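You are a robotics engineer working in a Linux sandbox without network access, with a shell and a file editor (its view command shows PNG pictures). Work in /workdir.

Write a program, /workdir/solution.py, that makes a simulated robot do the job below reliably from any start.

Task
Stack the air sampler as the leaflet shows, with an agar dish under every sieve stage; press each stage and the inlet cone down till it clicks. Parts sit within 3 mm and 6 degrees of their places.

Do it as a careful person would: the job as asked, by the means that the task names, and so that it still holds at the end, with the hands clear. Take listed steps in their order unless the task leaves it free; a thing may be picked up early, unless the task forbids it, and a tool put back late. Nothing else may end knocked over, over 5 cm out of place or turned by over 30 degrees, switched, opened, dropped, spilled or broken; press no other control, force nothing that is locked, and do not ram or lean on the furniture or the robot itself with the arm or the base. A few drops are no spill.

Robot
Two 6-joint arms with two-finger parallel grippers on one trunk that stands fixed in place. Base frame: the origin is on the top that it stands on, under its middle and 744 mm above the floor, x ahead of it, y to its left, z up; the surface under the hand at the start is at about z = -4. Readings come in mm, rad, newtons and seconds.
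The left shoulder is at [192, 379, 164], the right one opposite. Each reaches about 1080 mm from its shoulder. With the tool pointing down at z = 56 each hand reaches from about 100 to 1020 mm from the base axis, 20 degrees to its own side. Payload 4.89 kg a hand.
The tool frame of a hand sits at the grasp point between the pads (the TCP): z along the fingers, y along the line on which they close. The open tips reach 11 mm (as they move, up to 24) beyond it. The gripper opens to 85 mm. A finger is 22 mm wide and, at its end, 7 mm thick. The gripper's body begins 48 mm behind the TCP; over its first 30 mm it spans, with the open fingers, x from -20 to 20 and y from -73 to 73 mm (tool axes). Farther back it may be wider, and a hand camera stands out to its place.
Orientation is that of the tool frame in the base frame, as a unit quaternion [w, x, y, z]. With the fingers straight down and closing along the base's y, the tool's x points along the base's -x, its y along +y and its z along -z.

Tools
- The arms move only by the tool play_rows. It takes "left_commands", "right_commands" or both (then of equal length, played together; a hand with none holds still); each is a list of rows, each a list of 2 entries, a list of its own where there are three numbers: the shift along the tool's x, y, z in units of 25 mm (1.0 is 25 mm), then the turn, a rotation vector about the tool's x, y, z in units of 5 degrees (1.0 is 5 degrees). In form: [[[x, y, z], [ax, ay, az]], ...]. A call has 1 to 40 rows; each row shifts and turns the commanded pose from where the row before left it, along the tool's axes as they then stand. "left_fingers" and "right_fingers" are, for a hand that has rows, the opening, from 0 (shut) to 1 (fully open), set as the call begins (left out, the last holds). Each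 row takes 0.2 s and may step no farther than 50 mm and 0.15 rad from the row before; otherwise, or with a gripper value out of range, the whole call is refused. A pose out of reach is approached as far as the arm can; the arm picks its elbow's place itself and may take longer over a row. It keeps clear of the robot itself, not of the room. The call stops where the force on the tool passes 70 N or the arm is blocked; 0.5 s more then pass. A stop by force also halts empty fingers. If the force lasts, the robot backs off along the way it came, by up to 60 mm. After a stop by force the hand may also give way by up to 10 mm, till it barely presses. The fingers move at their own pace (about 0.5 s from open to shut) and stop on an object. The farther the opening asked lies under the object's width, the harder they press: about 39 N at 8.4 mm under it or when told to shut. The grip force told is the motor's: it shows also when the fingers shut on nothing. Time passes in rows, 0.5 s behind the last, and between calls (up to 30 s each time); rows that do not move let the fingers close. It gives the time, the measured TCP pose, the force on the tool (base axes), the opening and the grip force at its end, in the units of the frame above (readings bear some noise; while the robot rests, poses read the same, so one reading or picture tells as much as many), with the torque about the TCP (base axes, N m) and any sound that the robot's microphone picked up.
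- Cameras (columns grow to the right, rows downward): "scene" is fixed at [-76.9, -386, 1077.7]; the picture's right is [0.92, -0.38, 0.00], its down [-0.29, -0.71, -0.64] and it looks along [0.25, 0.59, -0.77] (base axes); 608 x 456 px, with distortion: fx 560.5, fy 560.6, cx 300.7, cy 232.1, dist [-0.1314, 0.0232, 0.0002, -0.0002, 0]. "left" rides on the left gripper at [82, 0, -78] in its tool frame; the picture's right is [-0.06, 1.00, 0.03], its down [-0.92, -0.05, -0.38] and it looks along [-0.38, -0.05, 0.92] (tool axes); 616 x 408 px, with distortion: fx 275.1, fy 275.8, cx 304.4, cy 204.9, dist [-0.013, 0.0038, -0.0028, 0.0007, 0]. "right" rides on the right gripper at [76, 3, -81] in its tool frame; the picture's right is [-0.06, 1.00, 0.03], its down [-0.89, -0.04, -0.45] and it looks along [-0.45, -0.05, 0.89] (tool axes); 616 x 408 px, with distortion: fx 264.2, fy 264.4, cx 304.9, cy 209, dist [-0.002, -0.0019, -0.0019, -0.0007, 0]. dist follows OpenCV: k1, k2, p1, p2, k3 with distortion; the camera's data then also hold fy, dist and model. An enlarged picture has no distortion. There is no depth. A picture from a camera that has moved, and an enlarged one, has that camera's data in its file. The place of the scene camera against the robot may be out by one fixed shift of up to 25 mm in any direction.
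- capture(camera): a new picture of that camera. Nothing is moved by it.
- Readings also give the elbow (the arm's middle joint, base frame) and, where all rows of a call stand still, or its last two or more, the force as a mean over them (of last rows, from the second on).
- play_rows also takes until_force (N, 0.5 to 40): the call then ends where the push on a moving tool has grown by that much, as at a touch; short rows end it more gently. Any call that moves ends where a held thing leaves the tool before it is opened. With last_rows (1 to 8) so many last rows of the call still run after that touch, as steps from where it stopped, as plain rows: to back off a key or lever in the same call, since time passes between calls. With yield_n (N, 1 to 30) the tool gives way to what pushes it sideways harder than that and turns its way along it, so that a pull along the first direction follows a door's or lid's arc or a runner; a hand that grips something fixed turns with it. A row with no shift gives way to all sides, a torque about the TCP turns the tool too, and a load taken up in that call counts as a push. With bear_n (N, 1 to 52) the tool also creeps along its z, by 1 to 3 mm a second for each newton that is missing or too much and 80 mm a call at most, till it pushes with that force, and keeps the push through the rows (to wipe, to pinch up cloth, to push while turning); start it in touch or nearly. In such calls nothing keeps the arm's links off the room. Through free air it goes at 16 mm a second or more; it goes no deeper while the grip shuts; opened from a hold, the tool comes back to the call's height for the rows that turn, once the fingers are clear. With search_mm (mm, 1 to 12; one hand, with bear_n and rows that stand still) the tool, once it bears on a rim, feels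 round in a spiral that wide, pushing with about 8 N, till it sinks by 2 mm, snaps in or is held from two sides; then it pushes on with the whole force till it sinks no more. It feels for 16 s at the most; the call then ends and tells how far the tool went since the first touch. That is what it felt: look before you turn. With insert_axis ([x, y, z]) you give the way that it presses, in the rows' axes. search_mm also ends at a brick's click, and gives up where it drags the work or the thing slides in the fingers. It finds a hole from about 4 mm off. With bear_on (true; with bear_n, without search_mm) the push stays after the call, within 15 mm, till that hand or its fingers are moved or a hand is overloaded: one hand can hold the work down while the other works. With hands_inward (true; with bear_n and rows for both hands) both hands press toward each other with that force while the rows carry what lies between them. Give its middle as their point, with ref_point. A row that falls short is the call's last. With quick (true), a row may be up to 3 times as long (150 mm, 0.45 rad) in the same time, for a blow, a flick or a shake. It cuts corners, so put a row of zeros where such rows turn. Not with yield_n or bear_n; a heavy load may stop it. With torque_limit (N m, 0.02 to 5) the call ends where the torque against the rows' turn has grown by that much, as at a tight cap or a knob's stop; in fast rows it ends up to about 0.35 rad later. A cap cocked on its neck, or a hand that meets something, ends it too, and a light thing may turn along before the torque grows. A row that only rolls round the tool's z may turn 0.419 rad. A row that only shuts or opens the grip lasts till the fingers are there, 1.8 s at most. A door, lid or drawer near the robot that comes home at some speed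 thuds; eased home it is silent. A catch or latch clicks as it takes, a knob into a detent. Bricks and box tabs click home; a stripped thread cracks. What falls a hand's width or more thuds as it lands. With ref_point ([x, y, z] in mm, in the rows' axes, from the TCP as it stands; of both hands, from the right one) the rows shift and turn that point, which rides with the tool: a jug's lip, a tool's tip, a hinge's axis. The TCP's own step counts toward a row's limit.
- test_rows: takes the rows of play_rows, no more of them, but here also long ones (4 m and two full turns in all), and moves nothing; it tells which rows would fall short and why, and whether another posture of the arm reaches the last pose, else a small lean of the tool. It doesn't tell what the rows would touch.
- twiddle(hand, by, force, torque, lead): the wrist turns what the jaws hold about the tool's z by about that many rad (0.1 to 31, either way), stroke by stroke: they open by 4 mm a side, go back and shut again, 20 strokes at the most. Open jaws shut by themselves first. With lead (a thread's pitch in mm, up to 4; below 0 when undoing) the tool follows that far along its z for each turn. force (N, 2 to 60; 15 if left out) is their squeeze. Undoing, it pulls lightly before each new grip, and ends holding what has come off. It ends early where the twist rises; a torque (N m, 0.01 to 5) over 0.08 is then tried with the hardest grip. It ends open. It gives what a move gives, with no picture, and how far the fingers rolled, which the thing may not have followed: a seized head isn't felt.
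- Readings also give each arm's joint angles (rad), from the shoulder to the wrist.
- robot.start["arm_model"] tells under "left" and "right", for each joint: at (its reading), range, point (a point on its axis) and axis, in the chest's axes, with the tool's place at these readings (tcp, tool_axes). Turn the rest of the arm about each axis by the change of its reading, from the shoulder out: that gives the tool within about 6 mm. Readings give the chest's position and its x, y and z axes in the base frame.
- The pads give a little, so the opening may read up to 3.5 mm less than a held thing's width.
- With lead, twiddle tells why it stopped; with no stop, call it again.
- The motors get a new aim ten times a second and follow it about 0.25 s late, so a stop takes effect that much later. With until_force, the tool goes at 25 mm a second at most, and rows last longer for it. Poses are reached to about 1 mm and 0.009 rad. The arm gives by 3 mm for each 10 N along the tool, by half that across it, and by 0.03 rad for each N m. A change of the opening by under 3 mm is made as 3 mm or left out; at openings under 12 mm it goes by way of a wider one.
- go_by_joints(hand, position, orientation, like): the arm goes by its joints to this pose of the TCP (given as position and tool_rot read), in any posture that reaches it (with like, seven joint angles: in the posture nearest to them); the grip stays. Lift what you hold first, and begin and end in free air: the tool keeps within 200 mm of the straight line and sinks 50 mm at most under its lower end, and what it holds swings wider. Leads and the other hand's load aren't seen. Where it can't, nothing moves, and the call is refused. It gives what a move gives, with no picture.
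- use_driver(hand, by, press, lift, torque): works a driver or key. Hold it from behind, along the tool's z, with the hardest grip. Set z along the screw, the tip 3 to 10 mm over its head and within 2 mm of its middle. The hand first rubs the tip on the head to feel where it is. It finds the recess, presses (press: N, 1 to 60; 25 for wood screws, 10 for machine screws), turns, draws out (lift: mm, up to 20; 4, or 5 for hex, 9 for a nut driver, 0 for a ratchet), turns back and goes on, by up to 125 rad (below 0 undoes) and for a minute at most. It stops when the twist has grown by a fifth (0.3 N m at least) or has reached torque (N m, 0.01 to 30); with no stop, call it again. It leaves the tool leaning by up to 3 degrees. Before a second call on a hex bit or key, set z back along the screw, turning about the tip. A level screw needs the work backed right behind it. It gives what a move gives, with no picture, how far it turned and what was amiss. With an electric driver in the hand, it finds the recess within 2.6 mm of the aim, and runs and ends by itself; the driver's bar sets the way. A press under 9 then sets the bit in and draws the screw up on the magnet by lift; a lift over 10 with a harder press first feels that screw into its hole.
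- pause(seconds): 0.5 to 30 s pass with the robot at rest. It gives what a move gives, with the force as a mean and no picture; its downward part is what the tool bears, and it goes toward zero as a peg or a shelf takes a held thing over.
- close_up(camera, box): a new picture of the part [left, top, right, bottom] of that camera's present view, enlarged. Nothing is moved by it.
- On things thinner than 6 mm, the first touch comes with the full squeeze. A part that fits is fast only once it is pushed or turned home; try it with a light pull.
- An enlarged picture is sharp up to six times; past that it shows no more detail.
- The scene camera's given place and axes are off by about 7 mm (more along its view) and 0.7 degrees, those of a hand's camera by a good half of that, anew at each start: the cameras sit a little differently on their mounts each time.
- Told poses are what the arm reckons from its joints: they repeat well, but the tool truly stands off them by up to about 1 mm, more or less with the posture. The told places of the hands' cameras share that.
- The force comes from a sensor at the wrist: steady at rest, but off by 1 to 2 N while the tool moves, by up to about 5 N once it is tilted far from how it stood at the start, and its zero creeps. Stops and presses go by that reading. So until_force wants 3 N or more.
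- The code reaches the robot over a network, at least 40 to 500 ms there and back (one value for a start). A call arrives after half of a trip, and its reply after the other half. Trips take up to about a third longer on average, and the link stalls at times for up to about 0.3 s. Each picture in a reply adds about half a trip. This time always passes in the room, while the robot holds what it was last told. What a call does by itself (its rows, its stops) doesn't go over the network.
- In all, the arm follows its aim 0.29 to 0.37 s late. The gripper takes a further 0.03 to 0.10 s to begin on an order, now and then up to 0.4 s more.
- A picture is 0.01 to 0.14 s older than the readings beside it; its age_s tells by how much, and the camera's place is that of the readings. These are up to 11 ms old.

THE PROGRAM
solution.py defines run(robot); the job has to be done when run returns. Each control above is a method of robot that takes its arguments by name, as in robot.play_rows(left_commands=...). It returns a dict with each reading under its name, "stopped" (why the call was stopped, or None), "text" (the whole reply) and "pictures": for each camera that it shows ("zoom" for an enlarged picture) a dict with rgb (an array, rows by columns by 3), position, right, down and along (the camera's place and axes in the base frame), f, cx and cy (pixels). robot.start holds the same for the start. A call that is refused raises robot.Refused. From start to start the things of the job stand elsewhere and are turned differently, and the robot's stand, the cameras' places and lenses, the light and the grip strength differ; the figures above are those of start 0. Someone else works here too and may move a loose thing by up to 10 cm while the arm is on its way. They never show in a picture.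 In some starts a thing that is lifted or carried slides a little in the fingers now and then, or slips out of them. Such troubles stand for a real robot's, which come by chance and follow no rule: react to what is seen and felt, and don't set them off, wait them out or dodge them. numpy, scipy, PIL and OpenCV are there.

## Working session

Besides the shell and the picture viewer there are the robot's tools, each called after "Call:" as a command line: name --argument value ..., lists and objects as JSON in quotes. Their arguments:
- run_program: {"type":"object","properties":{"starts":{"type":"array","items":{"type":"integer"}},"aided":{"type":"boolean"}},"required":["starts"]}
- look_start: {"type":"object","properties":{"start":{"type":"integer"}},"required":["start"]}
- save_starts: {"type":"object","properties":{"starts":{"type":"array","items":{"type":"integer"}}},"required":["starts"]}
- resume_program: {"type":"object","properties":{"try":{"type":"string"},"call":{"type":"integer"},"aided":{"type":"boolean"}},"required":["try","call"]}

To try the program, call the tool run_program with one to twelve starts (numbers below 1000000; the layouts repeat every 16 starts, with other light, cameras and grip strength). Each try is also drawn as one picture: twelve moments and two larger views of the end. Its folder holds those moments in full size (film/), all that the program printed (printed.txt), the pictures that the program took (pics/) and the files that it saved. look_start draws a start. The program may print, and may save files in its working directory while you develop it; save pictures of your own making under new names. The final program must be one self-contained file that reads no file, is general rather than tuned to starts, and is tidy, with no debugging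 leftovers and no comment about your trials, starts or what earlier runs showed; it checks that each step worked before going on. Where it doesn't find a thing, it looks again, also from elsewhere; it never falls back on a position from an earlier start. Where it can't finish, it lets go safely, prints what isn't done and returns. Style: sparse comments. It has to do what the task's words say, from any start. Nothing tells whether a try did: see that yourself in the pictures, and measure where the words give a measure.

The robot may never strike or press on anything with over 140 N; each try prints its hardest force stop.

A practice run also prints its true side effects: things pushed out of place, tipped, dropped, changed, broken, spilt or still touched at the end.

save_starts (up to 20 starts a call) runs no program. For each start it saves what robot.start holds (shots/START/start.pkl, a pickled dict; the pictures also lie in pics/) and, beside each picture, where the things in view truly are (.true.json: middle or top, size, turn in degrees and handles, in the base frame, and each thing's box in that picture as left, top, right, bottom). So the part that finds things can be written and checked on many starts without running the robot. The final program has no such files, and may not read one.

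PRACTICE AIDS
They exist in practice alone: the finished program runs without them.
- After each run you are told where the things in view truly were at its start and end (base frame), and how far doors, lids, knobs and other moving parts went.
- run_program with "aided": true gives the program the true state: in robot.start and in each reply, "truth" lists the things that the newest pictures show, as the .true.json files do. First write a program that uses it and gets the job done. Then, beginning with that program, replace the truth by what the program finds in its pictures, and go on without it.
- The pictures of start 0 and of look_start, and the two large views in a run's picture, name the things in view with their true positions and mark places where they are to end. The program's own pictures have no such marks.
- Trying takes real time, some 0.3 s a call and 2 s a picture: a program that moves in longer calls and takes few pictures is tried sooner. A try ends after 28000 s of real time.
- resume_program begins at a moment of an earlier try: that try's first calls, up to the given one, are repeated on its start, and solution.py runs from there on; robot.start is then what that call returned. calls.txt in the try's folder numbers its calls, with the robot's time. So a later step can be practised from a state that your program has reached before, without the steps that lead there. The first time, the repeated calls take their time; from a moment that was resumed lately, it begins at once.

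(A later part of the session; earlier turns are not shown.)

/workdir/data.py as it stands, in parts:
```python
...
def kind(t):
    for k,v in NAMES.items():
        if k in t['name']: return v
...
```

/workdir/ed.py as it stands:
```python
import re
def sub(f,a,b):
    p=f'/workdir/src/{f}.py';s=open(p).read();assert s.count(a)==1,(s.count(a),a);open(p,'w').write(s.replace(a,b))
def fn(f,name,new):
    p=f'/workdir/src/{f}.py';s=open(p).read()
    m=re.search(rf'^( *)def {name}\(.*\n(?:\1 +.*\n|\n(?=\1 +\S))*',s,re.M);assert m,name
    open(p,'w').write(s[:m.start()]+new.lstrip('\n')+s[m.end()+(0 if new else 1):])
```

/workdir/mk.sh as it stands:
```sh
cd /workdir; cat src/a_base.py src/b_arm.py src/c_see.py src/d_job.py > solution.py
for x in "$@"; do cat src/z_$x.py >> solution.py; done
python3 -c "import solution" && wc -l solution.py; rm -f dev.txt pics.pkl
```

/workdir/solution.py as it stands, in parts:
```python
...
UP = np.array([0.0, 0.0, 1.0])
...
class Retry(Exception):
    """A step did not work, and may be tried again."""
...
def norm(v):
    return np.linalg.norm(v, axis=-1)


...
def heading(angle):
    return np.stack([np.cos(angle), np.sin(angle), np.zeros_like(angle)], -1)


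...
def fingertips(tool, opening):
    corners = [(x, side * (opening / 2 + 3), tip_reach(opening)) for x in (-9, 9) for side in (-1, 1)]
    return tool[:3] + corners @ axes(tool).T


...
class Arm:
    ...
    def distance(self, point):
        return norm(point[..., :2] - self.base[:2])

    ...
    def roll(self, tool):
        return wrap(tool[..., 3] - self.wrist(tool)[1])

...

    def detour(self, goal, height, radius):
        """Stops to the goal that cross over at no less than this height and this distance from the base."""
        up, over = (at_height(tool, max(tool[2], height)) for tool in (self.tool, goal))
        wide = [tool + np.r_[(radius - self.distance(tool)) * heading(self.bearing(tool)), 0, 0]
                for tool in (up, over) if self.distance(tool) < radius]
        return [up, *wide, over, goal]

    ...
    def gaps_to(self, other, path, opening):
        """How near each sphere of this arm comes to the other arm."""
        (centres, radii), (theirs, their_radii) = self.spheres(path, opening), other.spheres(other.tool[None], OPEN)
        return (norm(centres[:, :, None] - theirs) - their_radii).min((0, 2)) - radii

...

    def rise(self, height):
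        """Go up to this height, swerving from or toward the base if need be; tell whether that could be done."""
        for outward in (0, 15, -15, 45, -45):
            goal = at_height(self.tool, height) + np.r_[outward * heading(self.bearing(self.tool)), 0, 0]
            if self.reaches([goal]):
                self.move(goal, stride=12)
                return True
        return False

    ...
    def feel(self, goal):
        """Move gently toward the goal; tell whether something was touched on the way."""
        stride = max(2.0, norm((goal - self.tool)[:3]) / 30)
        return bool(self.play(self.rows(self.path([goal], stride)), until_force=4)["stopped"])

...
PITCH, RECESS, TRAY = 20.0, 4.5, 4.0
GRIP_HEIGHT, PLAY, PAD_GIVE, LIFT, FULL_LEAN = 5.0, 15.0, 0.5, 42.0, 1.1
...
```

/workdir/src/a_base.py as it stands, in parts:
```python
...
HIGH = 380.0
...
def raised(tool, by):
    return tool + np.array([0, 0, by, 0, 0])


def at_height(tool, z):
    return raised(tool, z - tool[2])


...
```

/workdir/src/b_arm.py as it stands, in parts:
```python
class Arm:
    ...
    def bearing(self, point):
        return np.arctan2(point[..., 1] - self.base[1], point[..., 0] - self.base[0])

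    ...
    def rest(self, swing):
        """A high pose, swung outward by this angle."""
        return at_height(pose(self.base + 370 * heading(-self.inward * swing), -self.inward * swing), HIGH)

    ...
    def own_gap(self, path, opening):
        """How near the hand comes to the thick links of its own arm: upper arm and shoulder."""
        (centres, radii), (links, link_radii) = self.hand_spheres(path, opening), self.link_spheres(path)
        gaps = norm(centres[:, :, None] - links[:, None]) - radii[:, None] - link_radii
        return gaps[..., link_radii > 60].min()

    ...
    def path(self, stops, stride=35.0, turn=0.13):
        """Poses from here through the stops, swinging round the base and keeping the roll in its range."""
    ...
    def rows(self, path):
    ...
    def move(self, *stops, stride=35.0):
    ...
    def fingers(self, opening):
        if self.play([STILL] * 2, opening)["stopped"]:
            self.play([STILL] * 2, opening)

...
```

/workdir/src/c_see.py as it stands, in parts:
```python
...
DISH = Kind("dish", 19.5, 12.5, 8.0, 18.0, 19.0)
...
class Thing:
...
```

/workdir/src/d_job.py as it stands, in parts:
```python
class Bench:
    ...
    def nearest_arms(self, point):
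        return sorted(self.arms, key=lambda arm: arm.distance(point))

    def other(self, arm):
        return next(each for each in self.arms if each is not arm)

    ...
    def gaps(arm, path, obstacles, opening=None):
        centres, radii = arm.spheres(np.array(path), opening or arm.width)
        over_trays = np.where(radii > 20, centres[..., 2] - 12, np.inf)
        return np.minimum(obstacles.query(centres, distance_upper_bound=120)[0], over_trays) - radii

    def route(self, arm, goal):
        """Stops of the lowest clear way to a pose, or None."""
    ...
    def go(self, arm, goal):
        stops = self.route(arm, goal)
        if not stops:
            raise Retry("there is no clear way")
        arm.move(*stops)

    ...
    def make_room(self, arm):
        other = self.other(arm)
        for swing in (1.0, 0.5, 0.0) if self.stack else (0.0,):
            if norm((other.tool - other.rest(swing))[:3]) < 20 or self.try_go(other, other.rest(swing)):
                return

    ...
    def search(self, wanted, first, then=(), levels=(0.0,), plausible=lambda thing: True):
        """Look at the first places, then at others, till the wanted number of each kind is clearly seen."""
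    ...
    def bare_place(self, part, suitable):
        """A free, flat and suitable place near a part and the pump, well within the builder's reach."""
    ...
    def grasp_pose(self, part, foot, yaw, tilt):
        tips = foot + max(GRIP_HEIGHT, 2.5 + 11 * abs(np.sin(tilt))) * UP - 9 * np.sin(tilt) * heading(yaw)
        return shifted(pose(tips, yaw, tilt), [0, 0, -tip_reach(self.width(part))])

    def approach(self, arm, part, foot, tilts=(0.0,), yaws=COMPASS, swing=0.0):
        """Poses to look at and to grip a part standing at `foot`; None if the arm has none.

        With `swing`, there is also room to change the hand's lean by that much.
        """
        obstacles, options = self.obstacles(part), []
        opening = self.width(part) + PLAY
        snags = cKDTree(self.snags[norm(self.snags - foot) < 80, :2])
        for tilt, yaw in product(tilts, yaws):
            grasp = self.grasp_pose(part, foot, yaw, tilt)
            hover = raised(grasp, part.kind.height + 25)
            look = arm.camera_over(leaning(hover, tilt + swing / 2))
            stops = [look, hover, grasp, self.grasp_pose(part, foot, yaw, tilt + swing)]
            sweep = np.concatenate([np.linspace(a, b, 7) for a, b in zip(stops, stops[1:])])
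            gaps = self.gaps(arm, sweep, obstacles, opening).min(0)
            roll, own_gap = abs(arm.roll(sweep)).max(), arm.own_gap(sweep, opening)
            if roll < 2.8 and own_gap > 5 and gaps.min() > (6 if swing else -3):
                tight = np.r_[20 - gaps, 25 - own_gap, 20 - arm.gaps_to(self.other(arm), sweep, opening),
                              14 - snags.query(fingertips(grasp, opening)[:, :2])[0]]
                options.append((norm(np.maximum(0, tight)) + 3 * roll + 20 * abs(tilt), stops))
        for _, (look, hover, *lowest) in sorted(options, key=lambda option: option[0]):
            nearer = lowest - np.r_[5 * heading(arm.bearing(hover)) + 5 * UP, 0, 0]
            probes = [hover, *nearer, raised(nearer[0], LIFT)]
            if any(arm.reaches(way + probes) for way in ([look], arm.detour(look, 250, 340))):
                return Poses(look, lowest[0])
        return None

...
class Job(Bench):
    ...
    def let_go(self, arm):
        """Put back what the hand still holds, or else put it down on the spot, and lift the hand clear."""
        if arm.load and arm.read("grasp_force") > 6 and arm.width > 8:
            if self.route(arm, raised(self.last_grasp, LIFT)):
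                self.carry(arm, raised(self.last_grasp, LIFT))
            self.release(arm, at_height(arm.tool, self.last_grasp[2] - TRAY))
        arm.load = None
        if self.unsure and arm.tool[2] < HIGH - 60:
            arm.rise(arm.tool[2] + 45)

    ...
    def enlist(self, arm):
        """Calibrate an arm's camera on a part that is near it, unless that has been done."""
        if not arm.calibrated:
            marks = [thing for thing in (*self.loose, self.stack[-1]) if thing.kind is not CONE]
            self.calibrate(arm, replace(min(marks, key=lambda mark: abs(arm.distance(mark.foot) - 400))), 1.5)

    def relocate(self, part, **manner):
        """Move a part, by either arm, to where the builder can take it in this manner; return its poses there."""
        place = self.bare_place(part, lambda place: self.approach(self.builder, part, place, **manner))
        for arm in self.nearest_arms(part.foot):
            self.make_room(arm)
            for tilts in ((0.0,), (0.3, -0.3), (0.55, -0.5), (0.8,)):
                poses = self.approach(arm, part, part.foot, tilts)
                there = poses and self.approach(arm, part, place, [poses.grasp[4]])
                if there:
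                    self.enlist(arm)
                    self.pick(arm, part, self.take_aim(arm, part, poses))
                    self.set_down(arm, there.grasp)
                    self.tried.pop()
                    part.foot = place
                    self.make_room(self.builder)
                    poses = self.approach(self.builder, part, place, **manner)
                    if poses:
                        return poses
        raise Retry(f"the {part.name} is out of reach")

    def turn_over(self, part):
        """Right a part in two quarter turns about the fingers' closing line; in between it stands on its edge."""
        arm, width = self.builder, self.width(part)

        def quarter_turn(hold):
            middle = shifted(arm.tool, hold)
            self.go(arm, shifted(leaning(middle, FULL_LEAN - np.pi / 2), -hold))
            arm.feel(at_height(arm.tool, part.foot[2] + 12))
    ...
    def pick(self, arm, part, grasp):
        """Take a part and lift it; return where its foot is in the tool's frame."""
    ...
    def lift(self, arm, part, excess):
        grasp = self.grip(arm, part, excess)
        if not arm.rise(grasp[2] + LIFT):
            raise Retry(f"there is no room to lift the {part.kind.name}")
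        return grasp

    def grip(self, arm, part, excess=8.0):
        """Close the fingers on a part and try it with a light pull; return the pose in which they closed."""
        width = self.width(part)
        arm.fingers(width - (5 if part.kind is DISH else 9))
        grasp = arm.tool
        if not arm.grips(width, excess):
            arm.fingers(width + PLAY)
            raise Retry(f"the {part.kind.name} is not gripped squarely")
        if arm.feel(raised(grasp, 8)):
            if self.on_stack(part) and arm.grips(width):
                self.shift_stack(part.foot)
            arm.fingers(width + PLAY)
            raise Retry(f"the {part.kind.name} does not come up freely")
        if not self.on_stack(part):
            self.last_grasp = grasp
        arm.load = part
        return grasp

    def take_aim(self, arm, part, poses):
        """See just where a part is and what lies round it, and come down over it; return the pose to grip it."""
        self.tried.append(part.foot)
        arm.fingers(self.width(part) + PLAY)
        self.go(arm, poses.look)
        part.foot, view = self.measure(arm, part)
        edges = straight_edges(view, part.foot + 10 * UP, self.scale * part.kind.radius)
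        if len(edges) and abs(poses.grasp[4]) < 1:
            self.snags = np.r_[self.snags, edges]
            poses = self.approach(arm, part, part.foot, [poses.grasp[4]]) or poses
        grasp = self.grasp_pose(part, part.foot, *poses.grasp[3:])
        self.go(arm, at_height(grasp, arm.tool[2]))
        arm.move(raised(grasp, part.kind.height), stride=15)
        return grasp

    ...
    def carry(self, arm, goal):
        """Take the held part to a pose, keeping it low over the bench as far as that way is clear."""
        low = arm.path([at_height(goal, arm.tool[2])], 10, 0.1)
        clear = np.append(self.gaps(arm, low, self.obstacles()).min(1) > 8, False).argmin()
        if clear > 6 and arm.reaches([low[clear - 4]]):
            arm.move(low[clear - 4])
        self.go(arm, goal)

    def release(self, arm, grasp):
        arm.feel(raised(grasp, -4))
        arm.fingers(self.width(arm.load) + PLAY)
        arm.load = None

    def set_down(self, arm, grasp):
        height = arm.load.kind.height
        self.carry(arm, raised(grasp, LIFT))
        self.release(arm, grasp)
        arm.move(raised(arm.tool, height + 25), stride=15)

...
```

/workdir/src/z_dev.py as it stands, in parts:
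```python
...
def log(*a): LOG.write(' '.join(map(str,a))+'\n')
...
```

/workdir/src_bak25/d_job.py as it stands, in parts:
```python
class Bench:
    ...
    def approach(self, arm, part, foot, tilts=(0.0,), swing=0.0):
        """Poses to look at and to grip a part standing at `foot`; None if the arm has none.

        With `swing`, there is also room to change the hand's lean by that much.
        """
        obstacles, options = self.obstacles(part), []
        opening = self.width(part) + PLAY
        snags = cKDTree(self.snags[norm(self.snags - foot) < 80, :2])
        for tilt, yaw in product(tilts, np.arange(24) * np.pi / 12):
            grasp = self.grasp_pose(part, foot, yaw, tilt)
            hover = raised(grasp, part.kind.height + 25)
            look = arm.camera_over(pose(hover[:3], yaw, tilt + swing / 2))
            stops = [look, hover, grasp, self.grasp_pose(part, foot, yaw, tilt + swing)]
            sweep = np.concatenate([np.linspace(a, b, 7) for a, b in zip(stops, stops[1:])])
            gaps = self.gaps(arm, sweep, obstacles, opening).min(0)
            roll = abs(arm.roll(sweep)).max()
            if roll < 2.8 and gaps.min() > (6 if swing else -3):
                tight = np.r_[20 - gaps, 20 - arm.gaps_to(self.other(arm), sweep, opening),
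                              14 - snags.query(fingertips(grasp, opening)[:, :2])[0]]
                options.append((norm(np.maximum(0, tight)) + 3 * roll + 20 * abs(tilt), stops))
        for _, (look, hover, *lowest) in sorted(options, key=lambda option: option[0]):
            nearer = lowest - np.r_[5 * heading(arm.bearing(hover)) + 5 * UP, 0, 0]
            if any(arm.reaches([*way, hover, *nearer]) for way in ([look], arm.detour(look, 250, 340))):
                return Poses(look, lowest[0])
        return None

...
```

```bash
cd /workdir && f=runs/035_start441/dev.txt; grep SEARCH $f | cut -c1-420; n=$(grep -n "out of reach" $f | grep PRINT | head -1 | cut -d: -f1); sed -n "$((n)),$((n+900))p" $f | grep -v "^ spot\|NOREACH l\|overlook\|APPR left" | sed 's/<genexpr><approach<relocate<choose//; s/right hand would fall short//'| cut -c1-170 | head -50
```

```text
SEARCH [('pump', 345, -18, 0.97, 0), ('dish', 270, -427, 0.96, 0), ('dish', 349, -415, 0.95, 0), ('dish', 247, -288, 0.95, 0), ('dish', 169, -425, 0.95, 0), ('dish', 346, -289, 0.95, 0), ('dish', 193, -306, 0.89, 0), ('stage', 330, 292, 0.98, 265), ('stage', 389, 196, 0.97, 141), ('stage', 436, 275, 0.96, 7), ('stage', 308, 197, 0.96, 220), ('stage', 216, 323, 0.96, 22), ('stage', 197, 194, 0.95, 42), ('cone', 411, -
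SEARCH [('dish', 176, -426, 0.93, 0)]
SEARCH [('dish', 176, -426, 0.93, 0)]
SEARCH [('dish', 176, -426, 0.94, 0)]
SEARCH [('dish', 176, -425, 0.94, 0)]
SEARCH [('dish', 176, -426, 0.93, 0)]
SEARCH [('dish', 176, -426, 0.93, 0)]
SEARCH [('dish', 176, -426, 0.94, 0)]
SEARCH [('dish', 176, -426, 0.93, 0)]
SEARCH [('dish', 176, -426, 0.94, 0)]
SEARCH [('dish', 176, -426, 0.94, 0)]
SEARCH [('dish', 176, -426, 0.94, 0)]
PRINT Trouble: the dish is out of reach.
SEARCH [('dish', 176, -426, 0.93, 0)]
APPR right dish None
APPR right dish [ 258.8  -192.41   21.03    0.26    0.  ]
BARE [ 258.8  -192.41   -6.54]
APPR right dish None
APPR right dish None
  NOREACH r  5 [ 174.77 -420.01   61.95    1.05    0.55] : row 6, 7, 8, 9, 10, 11, 12 (row 6: the arm would meet the robot's body; short by 21.0 mm and 0.0 rad; no clear 
  NOREACH r  8 [ 174.77 -420.01   61.95    1.05    0.55] : row 13, 14, 15, 16, 17, 18, 19 (row 13: the arm would meet the robot's body; short by 21.0 mm and 0.0 rad; no c
  NOREACH r  5 [ 176.24 -421.09   61.95    0.79    0.55] : row 6, 7, 8, 9, 10, 11, 12 (row 6: the arm would meet the robot's body; short by 13.0 mm and 0.0 rad; no clear 
  NOREACH r  8 [ 176.24 -421.09   61.95    0.79    0.55] : row 13, 14, 15, 16, 17, 18, 19 (row 13: the arm would meet the robot's body; short by 13.0 mm and 0.0 rad; no c
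APPR right dish None
  NOREACH r  5 [ 180.63 -423.48   60.58    0.26    0.8 ] : row 5, 6, 9, 10, 11, 12, 13 (row 5: the arm would meet the robot's body; short by 10.0 mm and 0.017 rad; no cle
  NOREACH r  8 [ 180.63 -423.48   60.58    0.26    0.8 ] : row 11, 12, 13, 14, 15, 16, 17, 18, 19 (row 11: the arm would meet the robot's body; short by 30.0 mm and 0.0 r
  NOREACH r  5 [ 179.65 -421.23   60.58    0.52    0.8 ] : row 5, 6, 7, 8, 9, 10, 11, 12, 13 (row 5: the arm would meet the robot's body; short by 21.0 mm and 0.035 rad; 
  NOREACH r  8 [ 179.65 -421.23   60.58    0.52    0.8 ] : row 11, 12, 13, 14, 15, 16, 17, 18, 19 (row 11: the arm would meet the robot's body; short by 36.0 mm and 0.0 r
  NOREACH r  5 [ 178.11 -419.29   60.58    0.79    0.8 ] : row 5, 6, 7, 8, 9, 10, 11, 12, 13 (row 5: the arm would meet the robot's body; short by 28.0 mm and 0.052 rad; 
  NOREACH r  8 [ 178.11 -419.29   60.58    0.79    0.8 ] : row 11, 12, 13, 14, 15, 16, 17, 18, 19 (row 11: the arm would meet the robot's body; short by 40.0 mm and 0.0 r
  NOREACH r  5 [ 180.96 -425.9    60.58    0.      0.8 ] : row 5, 6, 13 (row 5: the arm would meet the robot's body; short by 6.0 mm and 0.017 rad; no clear posture reach
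  NOREACH r  8 [ 180.96 -425.9    60.58    0.      0.8 ] : row 11, 12, 13, 14, 15, 16, 17, 18, 19 (row 11: the arm would meet the robot's body; short by 25.0 mm and 0.0 r
  NOREACH r  5 [ 176.09 -417.81   60.58    1.05    0.8 ] : row 5, 6, 7, 8, 9, 10, 11, 12, 13 (row 5: the arm would meet the robot's body; short by 31.0 mm and 0.052 rad; 
  NOREACH r  8 [ 176.09 -417.81   60.58    1.05    0.8 ] : row 10, 11, 12, 13, 14, 15, 16, 17, 18, 19 (row 10: the arm would meet the robot's body; short by 7.0 mm and 0.
  NOREACH r  5 [ 180.64 -428.32   60.58    6.02    0.8 ] : row 5, 6, 7, 8, 9, 10, 11, 12, 13 (row 5: the arm would meet the robot's body; short by 18.0 mm and 0.052 rad; 
  NOREACH r  8 [ 180.64 -428.32   60.58    6.02    0.8 ] : row 10, 11, 12, 13, 14, 15, 16, 17, 18, 19 (row 10: the arm would meet the robot's body; short by 28.0 mm and 0
  NOREACH r  5 [ 173.74 -416.88   60.58    1.31    0.8 ] : row 5, 6, 7, 8, 9, 10, 11, 12, 13 (row 5: the arm would meet the robot's body; short by 31.0 mm and 0.07 rad; n
  NOREACH r  8 [ 173.74 -416.88   60.58    1.31    0.8 ] : row 10, 11, 12, 13, 14, 15, 16, 17, 18, 19 (row 10: the arm would meet the robot's body; short by 35.0 mm and 0
  NOREACH r  5 [ 171.22 -416.57   60.58    1.57    0.8 ] : row 5, 6, 7, 8, 9, 10, 11, 12, 13 (row 5: the arm would meet the robot's body; short by 36.0 mm and 0.087 rad; 
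  NOREACH r  8 [ 171.22 -416.57   60.58    1.57    0.8 ] : row 10, 11, 12, 13, 14, 15, 16, 17, 18, 19 (row 10: the arm would meet the robot's body; short by 59.0 mm and 0
APPR right dish None
  1118 r move<try_go<make_room 20  [ 261.4  -731.5   376.2    -0.99    0.01] F [-0.5 -0.3  0.6] w 39.1 0.1  
PRINT Trouble: the dish is out of reach.
SEARCH [('dish', 176, -426, 0.93, 0)]
APPR right dish None
APPR right dish [ 256.88 -190.53   21.03    0.26    0.  ]
BARE [ 256.88 -190.53   -6.54]
APPR right dish None
APPR right dish None
  NOREACH r  5 [ 174.94 -420.23   61.95    1.05    0.55] : row 6, 7, 8, 9, 10, 11, 12 (row 6: the arm would meet the robot's body; short by 22.0 mm and 0.0 rad; no clear 
  NOREACH r  8 [ 174.94 -420.23   61.95    1.05    0.55] : row 11, 12, 13, 14, 15, 16, 17, 18, 19 (row 11: the arm would meet the robot's body; short by 26.0 mm and 0.0 r
  NOREACH r  5 [ 176.41 -421.31   61.95    0.79    0.55] : row 6, 7, 8, 9, 10, 11, 12 (row 6: the arm would meet the robot's body; short by 16.0 mm and 0.0 rad; no clear 
  NOREACH r  8 [ 176.41 -421.31   61.95    0.79    0.55] : row 13, 14, 15, 16, 17, 18, 19 (row 13: the arm would meet the robot's body; short by 16.0 mm and 0.0 rad; no c
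APPR right dish None
  NOREACH r  5 [ 180.8  -423.71   60.58    0.26    0.8 ] : row 5, 6, 7, 8, 9, 10, 11, 12, 13 (row 5: the arm would meet the robot's body; short by 14.0 mm and 0.035 rad; 
  NOREACH r  8 [ 180.8  -423.71   60.58    0.26    0.8 ] : row 11, 12, 13, 14, 15, 16, 17, 18, 19 (row 11: the arm would meet the robot's body; short by 30.0 mm and 0.0 r
  NOREACH r  5 [ 179.83 -421.45   60.58    0.52    0.8 ] : row 5, 6, 7, 8, 9, 10, 11, 12, 13 (row 5: the arm would meet the robot's body; short by 23.0 mm and 0.035 rad; 
  NOREACH r  8 [ 179.83 -421.45   60.58    0.52    0.8 ] : row 11, 12, 13, 14, 15, 16, 17, 18, 19 (row 11: the arm would meet the robot's body; short by 36.0 mm and 0.0 r
  NOREACH r  5 [ 178.28 -419.52   60.58    0.79    0.8 ] : row 5, 6, 7, 8, 9, 10, 11, 12, 13 (row 5: the arm would meet the robot's body; short by 30.0 mm and 0.052 rad; 
  NOREACH r  8 [ 178.28 -419.52   60.58    0.79    0.8 ] : row 10, 11, 12, 13, 14, 15, 16, 17, 18, 19 (row 10: the arm would meet the robot's body; short by 18.0 mm and 0
  NOREACH r  5 [ 181.14 -426.13   60.58    0.      0.8 ] : row 5, 6, 13 (row 5: the arm would meet the robot's body; short by 9.0 mm and 0.017 rad; no clear posture reach
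  NOREACH r  8 [ 181.14 -426.13   60.58    0.      0.8 ] : row 11, 12, 13, 14, 15, 16, 17, 18, 19 (row 11: the arm would meet the robot's body; short by 25.0 mm and 0.0 r
```

```bash
cd /workdir && cat > src/z_map.py <<'E'

def run(robot):
    import re
    j=Job(robot)
    for a in j.arms: a.move(at_height(a.tool,HIGH))
    for a in sorted(j.arms, key=lambda arm: -arm.inward * arm.bearing(arm.tool)): a.move(a.rest(0.0))
    a=j.arms[1];a.fingers(54)
    p=Thing(DISH,np.zeros(3));ds=np.arange(220,70,-5.)
    for tilt in(-.5,-.3,0,.3,.45,.55,.67,.8,1.0):
        for k in (range(-4,5) if tilt>0 else (-10,-8,-6,6,8,10) if tilt<0 else range(-9,10,3)):
            yaw=k*np.pi/12;out=[];mod=[]
            for h in(0,20,40):
                P=np.array([raised(j.grasp_pose(p,np.array([a.base[0]+d,a.base[1],-4]),yaw,tilt),h) for d in ds])
                far=P[0]+[120,0,100,0,0]
                pre=a.path([far,P[0]],120,.45)[-10:]
                try: r=robot.test_rows(right_commands=a.rows(np.r_[pre,P]))
                except robot.Refused: out.append(None);continue
                m=re.search(r'fall short: row (\d+)',r['text'])
                i=int(m[1])-1-len(pre) if m else len(ds)
                out.append(int(ds[i-1]) if i>0 else 999)
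                g=[a.own_gap(q[None],54) for q in P];mod.append(int(g[i-1]) if i>0 else None)
            log('LIM',tilt,round(yaw,2),out,mod)
E
sh mk.sh dev map
```

```text
1382 solution.py
```

Call:
run_program --starts '[9]' --aided true

```text
start 9: the program ran to its end; ended at 55 s after 226 calls; force stops 0; side effects: none; picture: runs/036_start9/film.png
truly, at the start (base frame, mm): small agar dish middle [201.0, -307.0, 1.0], turned -26.0 degrees; small agar dish middle [258.0, -291.0, 1.0], turned -80.0 degrees; small agar dish middle [279.0, -427.0, 1.0], turned 138.0 degrees; small agar dish middle [357.0, -292.0, 1.0], turned 65.0 degrees; small agar dish middle [359.0, -414.0, 1.0], turned -176.0 degrees; purple sieve stage middle [331.0, 297.0, 7.0], turned -112.0 degrees; blue sieve stage middle [315.0, 200.0, 7.0], turned 44.0 degrees; green sieve stage middle [397.0, 199.0, 7.0], turned 85.0 degrees; yellow sieve stage middle [203.0, 196.0, 7.0], turned -151.0 degrees; orange sieve stage middle [215.0, 326.0, 7.0], turned 53.0 degrees; red sieve stage middle [438.0, 280.0, 7.0], turned 126.0 degrees; inlet cone middle [420.0, -365.0, 22.0], turned 113.0 degrees; sampler leaflet middle [611.0, -17.0, 122.0], turned -91.0 degrees; bench fermenter middle [511.0, -660.0, 72.0], turned 83.0 degrees; yellow plug middle [581.0, -514.0, -2.0], turned -177.0 degrees; red plug middle [616.0, -512.0, -2.0], turned -177.0 degrees
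truly, at the end (base frame, mm): small agar dish middle [201.0, -307.0, 1.0], turned -26.0 degrees; small agar dish middle [178.0, -426.0, 1.0], turned -32.0 degrees; small agar dish middle [258.0, -291.0, 1.0], turned -80.0 degrees; small agar dish middle [279.0, -427.0, 1.0], turned 138.0 degrees; small agar dish middle [357.0, -292.0, 1.0], turned 65.0 degrees; small agar dish middle [359.0, -414.0, 1.0], turned -176.0 degrees; purple sieve stage middle [331.0, 297.0, 7.0], turned -112.0 degrees; blue sieve stage middle [315.0, 200.0, 7.0], turned 44.0 degrees; green sieve stage middle [397.0, 199.0, 7.0], turned 85.0 degrees; yellow sieve stage middle [203.0, 196.0, 7.0], turned -151.0 degrees; orange sieve stage middle [215.0, 326.0, 7.0], turned 53.0 degrees; red sieve stage middle [438.0, 280.0, 7.0], turned 126.0 degrees; inlet cone middle [420.0, -365.0, 22.0], turned 113.0 degrees; teal t-shirt middle [493.0, 608.0, 41.0], its own corners (two of the hem, then the upper outer ends) [[338.0, 555.0, 38.0], [333.0, 647.0, 40.0], [433.0, 705.0, 40.0], [443.0, 505.0, 40.0]], the middle of its top edge [309.0, 599.0, 32.0], 28% lying open; folded teal t-shirt middle [479.0, 603.0, 20.0], turned 94.0 degrees; agar tray middle [302.0, -353.0, -2.0], turned -83.0 degrees
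```

```bash
cd /workdir && grep LIM runs/036_start9/dev.txt | sed 's/LIM //; s/,//g' | paste - - | column -t -s$'\t'
```

```text
bash: column: command not found
```

```bash
cd /workdir && grep LIM runs/036_start9/dev.txt | sed 's/LIM //; s/,//g; s/None/-/g' | paste - - 
```

```text
-0.5 -2.62 [130 120 125] [54 33 28]	-0.5 -2.09 [170 155 140] [78 54 31]
-0.5 -1.57 [999 999 215] [- - 84]	-0.5 1.57 [200 205 205] [35 35 25]
-0.5 2.09 [175 175 175] [59 55 54]	-0.5 2.62 [999 999 999] [- - -]
-0.3 -2.62 [175 160 150] [70 45 25]	-0.3 -2.09 [210 190 170] [92 64 36]
-0.3 -1.57 [999 999 220] [- - 78]	-0.3 1.57 [999 205 205] [- 34 25]
-0.3 2.09 [185 180 185] [49 40 46]	-0.3 2.62 [999 160 160] [- 43 43]
0 -2.36 [999 999 210] [- - 34]	0 -1.57 [999 999 210] [- - 15]
0 -0.79 [999 999 999] [- - -]	0 0.0 [999 999 210] [- - 3]
0 0.79 [999 999 210] [- - 34]	0 1.57 [999 999 210] [- - 44]
0 2.36 [999 999 210] [- - 56]	0.3 -1.05 [210 210 210] [15 11 10]
0.3 -0.79 [200 200 195] [18 14 8]	0.3 -0.52 [190 190 185] [19 15 9]
0.3 -0.26 [170 170 165] [4 0 -5]	0.3 0.0 [160 150 150] [6 -8 -8]
0.3 0.26 [165 150 150] [17 -1 -1]	0.3 0.52 [175 160 150] [36 18 8]
0.3 0.79 [190 175 155] [61 44 24]	0.3 1.05 [210 190 170] [90 64 36]
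0.45 -1.05 [195 195 195] [11 8 9]	0.45 -0.79 [180 180 180] [13 10 10]
0.45 -0.52 [165 165 165] [10 7 8]	0.45 -0.26 [140 140 135] [-4 -8 -12]
0.45 0.0 [125 130 130] [-8 -7 -6]	0.45 0.26 [130 125 125] [1 -6 -5]
0.45 0.52 [140 125 130] [18 0 6]	0.45 0.79 [155 140 130] [40 22 13]
0.45 1.05 [180 165 145] [67 50 31]	0.55 -1.05 [185 185 185] [11 9 10]
0.55 -0.79 [165 170 165] [10 12 8]	0.55 -0.52 [150 150 145] [8 5 1]
0.55 -0.26 [115 120 120] [-13 -12 -10]	0.55 0.0 [115 115 115] [-5 -8 -6]
0.55 0.26 [110 115 115] [-5 -3 -2]	0.55 0.52 [120 120 125] [9 7 13]
0.55 0.79 [135 130 130] [28 21 22]	0.55 1.05 [160 145 135] [53 36 27]
0.67 -1.05 [170 175 170] [10 13 9]	0.67 -0.79 [150 150 150] [11 9 11]
0.67 -0.52 [125 130 130] [0 2 3]	0.67 -0.26 [105 120 120] [-5 4 6]
0.67 0.0 [100 115 115] [-3 8 10]	0.67 0.26 [100 110 110] [0 7 8]
0.67 0.52 [105 120 120] [8 20 22]	0.67 0.79 [115 130 130] [20 33 34]
0.67 1.05 [135 140 140] [36 39 40]	0.8 -1.05 [155 155 150] [11 9 5]
0.8 -0.79 [130 135 135] [9 12 13]	0.8 -0.52 [110 130 130] [4 21 22]
0.8 -0.26 [105 125 125] [11 27 28]	0.8 0.0 [100 115 115] [14 27 28]
0.8 0.26 [95 115 115] [11 29 30]	0.8 0.52 [100 120 120] [18 35 36]
0.8 0.79 [110 130 130] [28 46 47]	0.8 1.05 [120 135 135] [32 45 46]
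1.0 -1.05 [125 140 140] [13 21 21]	1.0 -0.79 [115 135 135] [23 39 39]
1.0 -0.52 [105 130 130] [27 48 48]	1.0 -0.26 [100 120 120] [34 49 49]
1.0 0.0 [90 110 110] [31 48 48]	1.0 0.26 [85 110 110] [27 50 50]
1.0 0.52 [90 120 120] [32 59 59]	1.0 0.79 [105 130 130] [44 65 65]
1.0 1.05 [120 135 135] [51 63 63]	
```

```bash
cd /workdir && cat > p38.py <<'E'
from ed import *
sub('b_arm','''    def detour(self, goal''','''    def outward(self, tool, by):
        return tool + np.r_[by * heading(self.bearing(tool)), 0, 0]

    def above(self, tool, by):
        """The pose raised by this much; close to the base it gives way outward as it rises."""
        return self.outward(raised(tool, by), np.clip(160 - self.distance(tool), 0, 0.8 * abs(by)))

    def detour(self, goal''')
sub('b_arm','''        wide = [tool + np.r_[(radius - self.distance(tool)) * heading(self.bearing(tool)), 0, 0]
                for tool in (up, over) if self.distance(tool) < radius]
''','''        wide = [self.outward(tool, radius - self.distance(tool)) for tool in (up, over) if self.distance(tool) < radius]
''')
sub('b_arm','''    def rise(self, height):
        """Go up to this height, swerving from or toward the base if need be; tell whether that could be done."""
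        for outward in (0, 15, -15, 45, -45):
            goal = at_height(self.tool, height) + np.r_[outward * heading(self.bearing(self.tool)), 0, 0]
''','''    def rise(self, by):
        """Go up, swerving from or toward the base if need be; tell whether that could be done."""
        for swerve in (0, 15, -15, 45, -45):
            goal = self.outward(self.above(self.tool, by), swerve)
''')
sub('d_job','arm.rise(arm.tool[2] + 45)','arm.rise(45)')
sub('d_job','arm.rise(grasp[2] + LIFT)','arm.rise(grasp[2] + LIFT - arm.tool[2])')
sub('d_job','hover = raised(grasp, part.kind.height + 25)','hover = arm.above(grasp, part.kind.height + 25)')
sub('d_job','''            roll, own_gap = abs(arm.roll(sweep)).max(), arm.own_gap(sweep, opening)
            if roll < 2.8 and own_gap > 5 and gaps.min() > (6 if swing else -3):
                tight = np.r_[20 - gaps, 25 - own_gap, 20 - arm.gaps_to(self.other(arm), sweep, opening),
                              14 - snags.query(fingertips(grasp, opening)[:, :2])[0]]
                options.append((norm(np.maximum(0, tight)) + 3 * roll + 20 * abs(tilt), stops))
''','''            roll = abs(arm.roll(sweep)).max()
            if roll < 2.8 and gaps.min() > (6 if swing else -3):
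                tight = np.r_[20 - gaps, 20 - arm.gaps_to(self.other(arm), sweep, opening),
                              25 - arm.own_gap(sweep, opening), 14 - snags.query(fingertips(grasp, opening)[:, :2])[0]]
                options.append((norm(np.maximum(0, tight)) + 3 * roll + 40 * abs(tilt), stops))
''')
sub('d_job','''            nearer = lowest - np.r_[5 * heading(arm.bearing(hover)) + 5 * UP, 0, 0]
            probes = [hover, *nearer, raised(nearer[0], LIFT)]
''','''            nearer = [arm.outward(raised(tool, -5), -5) for tool in lowest]
            probes = [hover, *nearer, arm.above(nearer[0], LIFT)]
''')
sub('d_job','''            if self.route(arm, raised(self.last_grasp, LIFT)):
                self.carry(arm, raised(self.last_grasp, LIFT))
            self.release(arm, at_height(arm.tool, self.last_grasp[2] - TRAY))
''','''            if self.route(arm, arm.above(self.last_grasp, LIFT)):
                self.set_down(arm, self.last_grasp)
            else:
                self.release(arm, at_height(arm.tool, self.last_grasp[2] - TRAY))
''')
fn('d_job','relocate','''    def relocate(self, part, **manner):
        """Move a part, by either arm, to where the builder can take it in this manner; return its poses there."""
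        place = self.bare_place(part, lambda place: self.approach(self.builder, part, place, **manner))
        arm, here, there = self.plan_transfer(part, place)
        self.enlist(arm)
        self.pick(arm, part, self.take_aim(arm, part, here))
        self.set_down(arm, there.grasp)
        self.tried.pop()
        part.foot = place
        self.make_room(self.builder)
        poses = self.approach(self.builder, part, place, **manner)
        if not poses:
            raise Retry(f"the {part.name} is still out of reach")
        return poses

    def plan_transfer(self, part, place):
        """An arm, and its poses of equal lean at a part and at its new place."""
        for arm in self.nearest_arms(part.foot):
            self.make_room(arm)
            tilts = [0.0, 0.3, -0.3, 0.55, -0.5, 0.8]
            while here := self.approach(arm, part, part.foot, tilts):
                if there := self.approach(arm, part, place, [here.grasp[4]]):
                    return arm, here, there
                tilts.remove(here.grasp[4])
        self.tried.append(part.foot)
        raise Retry(f"the {part.name} is out of reach")
''')
sub('d_job','if arm.feel(raised(grasp, 8)):','if arm.feel(arm.above(grasp, 8)):')
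sub('d_job','''        self.go(arm, at_height(grasp, arm.tool[2]))
        arm.move(raised(grasp, part.kind.height), stride=15)
''','''        self.go(arm, arm.above(grasp, arm.tool[2] - grasp[2]))
        arm.move(arm.above(grasp, part.kind.height), stride=15)
''')
sub('d_job','        self.carry(arm, raised(grasp, LIFT))\n','        self.carry(arm, arm.above(grasp, LIFT))\n')
sub('d_job','arm.move(raised(arm.tool, height + 25), stride=15)','arm.move(arm.above(arm.tool, height + 25), stride=15)')
E
python3 p38.py; sed -i 's/len(stops),stops\[-1\],r\[.text.\].replace(.\\n.,. .)\[:260\]/len(stops),stops[-1],r["text"].replace("\\n"," ")[28:200]/' src/z_dev.py; sh mk.sh; awk 'length>120' solution.py; sh mk.sh dev; sed -n '/def relocate/,/def turn_over/p' src/d_job.py | head -40
```

```text
1308 solution.py
1374 solution.py
    def relocate(self, part, **manner):
        """Move a part, by either arm, to where the builder can take it in this manner; return its poses there."""
        place = self.bare_place(part, lambda place: self.approach(self.builder, part, place, **manner))
        arm, here, there = self.plan_transfer(part, place)
        self.enlist(arm)
        self.pick(arm, part, self.take_aim(arm, part, here))
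        self.set_down(arm, there.grasp)
        self.tried.pop()
        part.foot = place
        self.make_room(self.builder)
        poses = self.approach(self.builder, part, place, **manner)
        if not poses:
            raise Retry(f"the {part.name} is still out of reach")
        return poses

    def plan_transfer(self, part, place):
        """An arm, and its poses of equal lean at a part and at its new place."""
        for arm in self.nearest_arms(part.foot):
            self.make_room(arm)
            tilts = [0.0, 0.3, -0.3, 0.55, -0.5, 0.8]
            while here := self.approach(arm, part, part.foot, tilts):
                if there := self.approach(arm, part, place, [here.grasp[4]]):
                    return arm, here, there
                tilts.remove(here.grasp[4])
        self.tried.append(part.foot)
        raise Retry(f"the {part.name} is out of reach")

    def turn_over(self, part):
```

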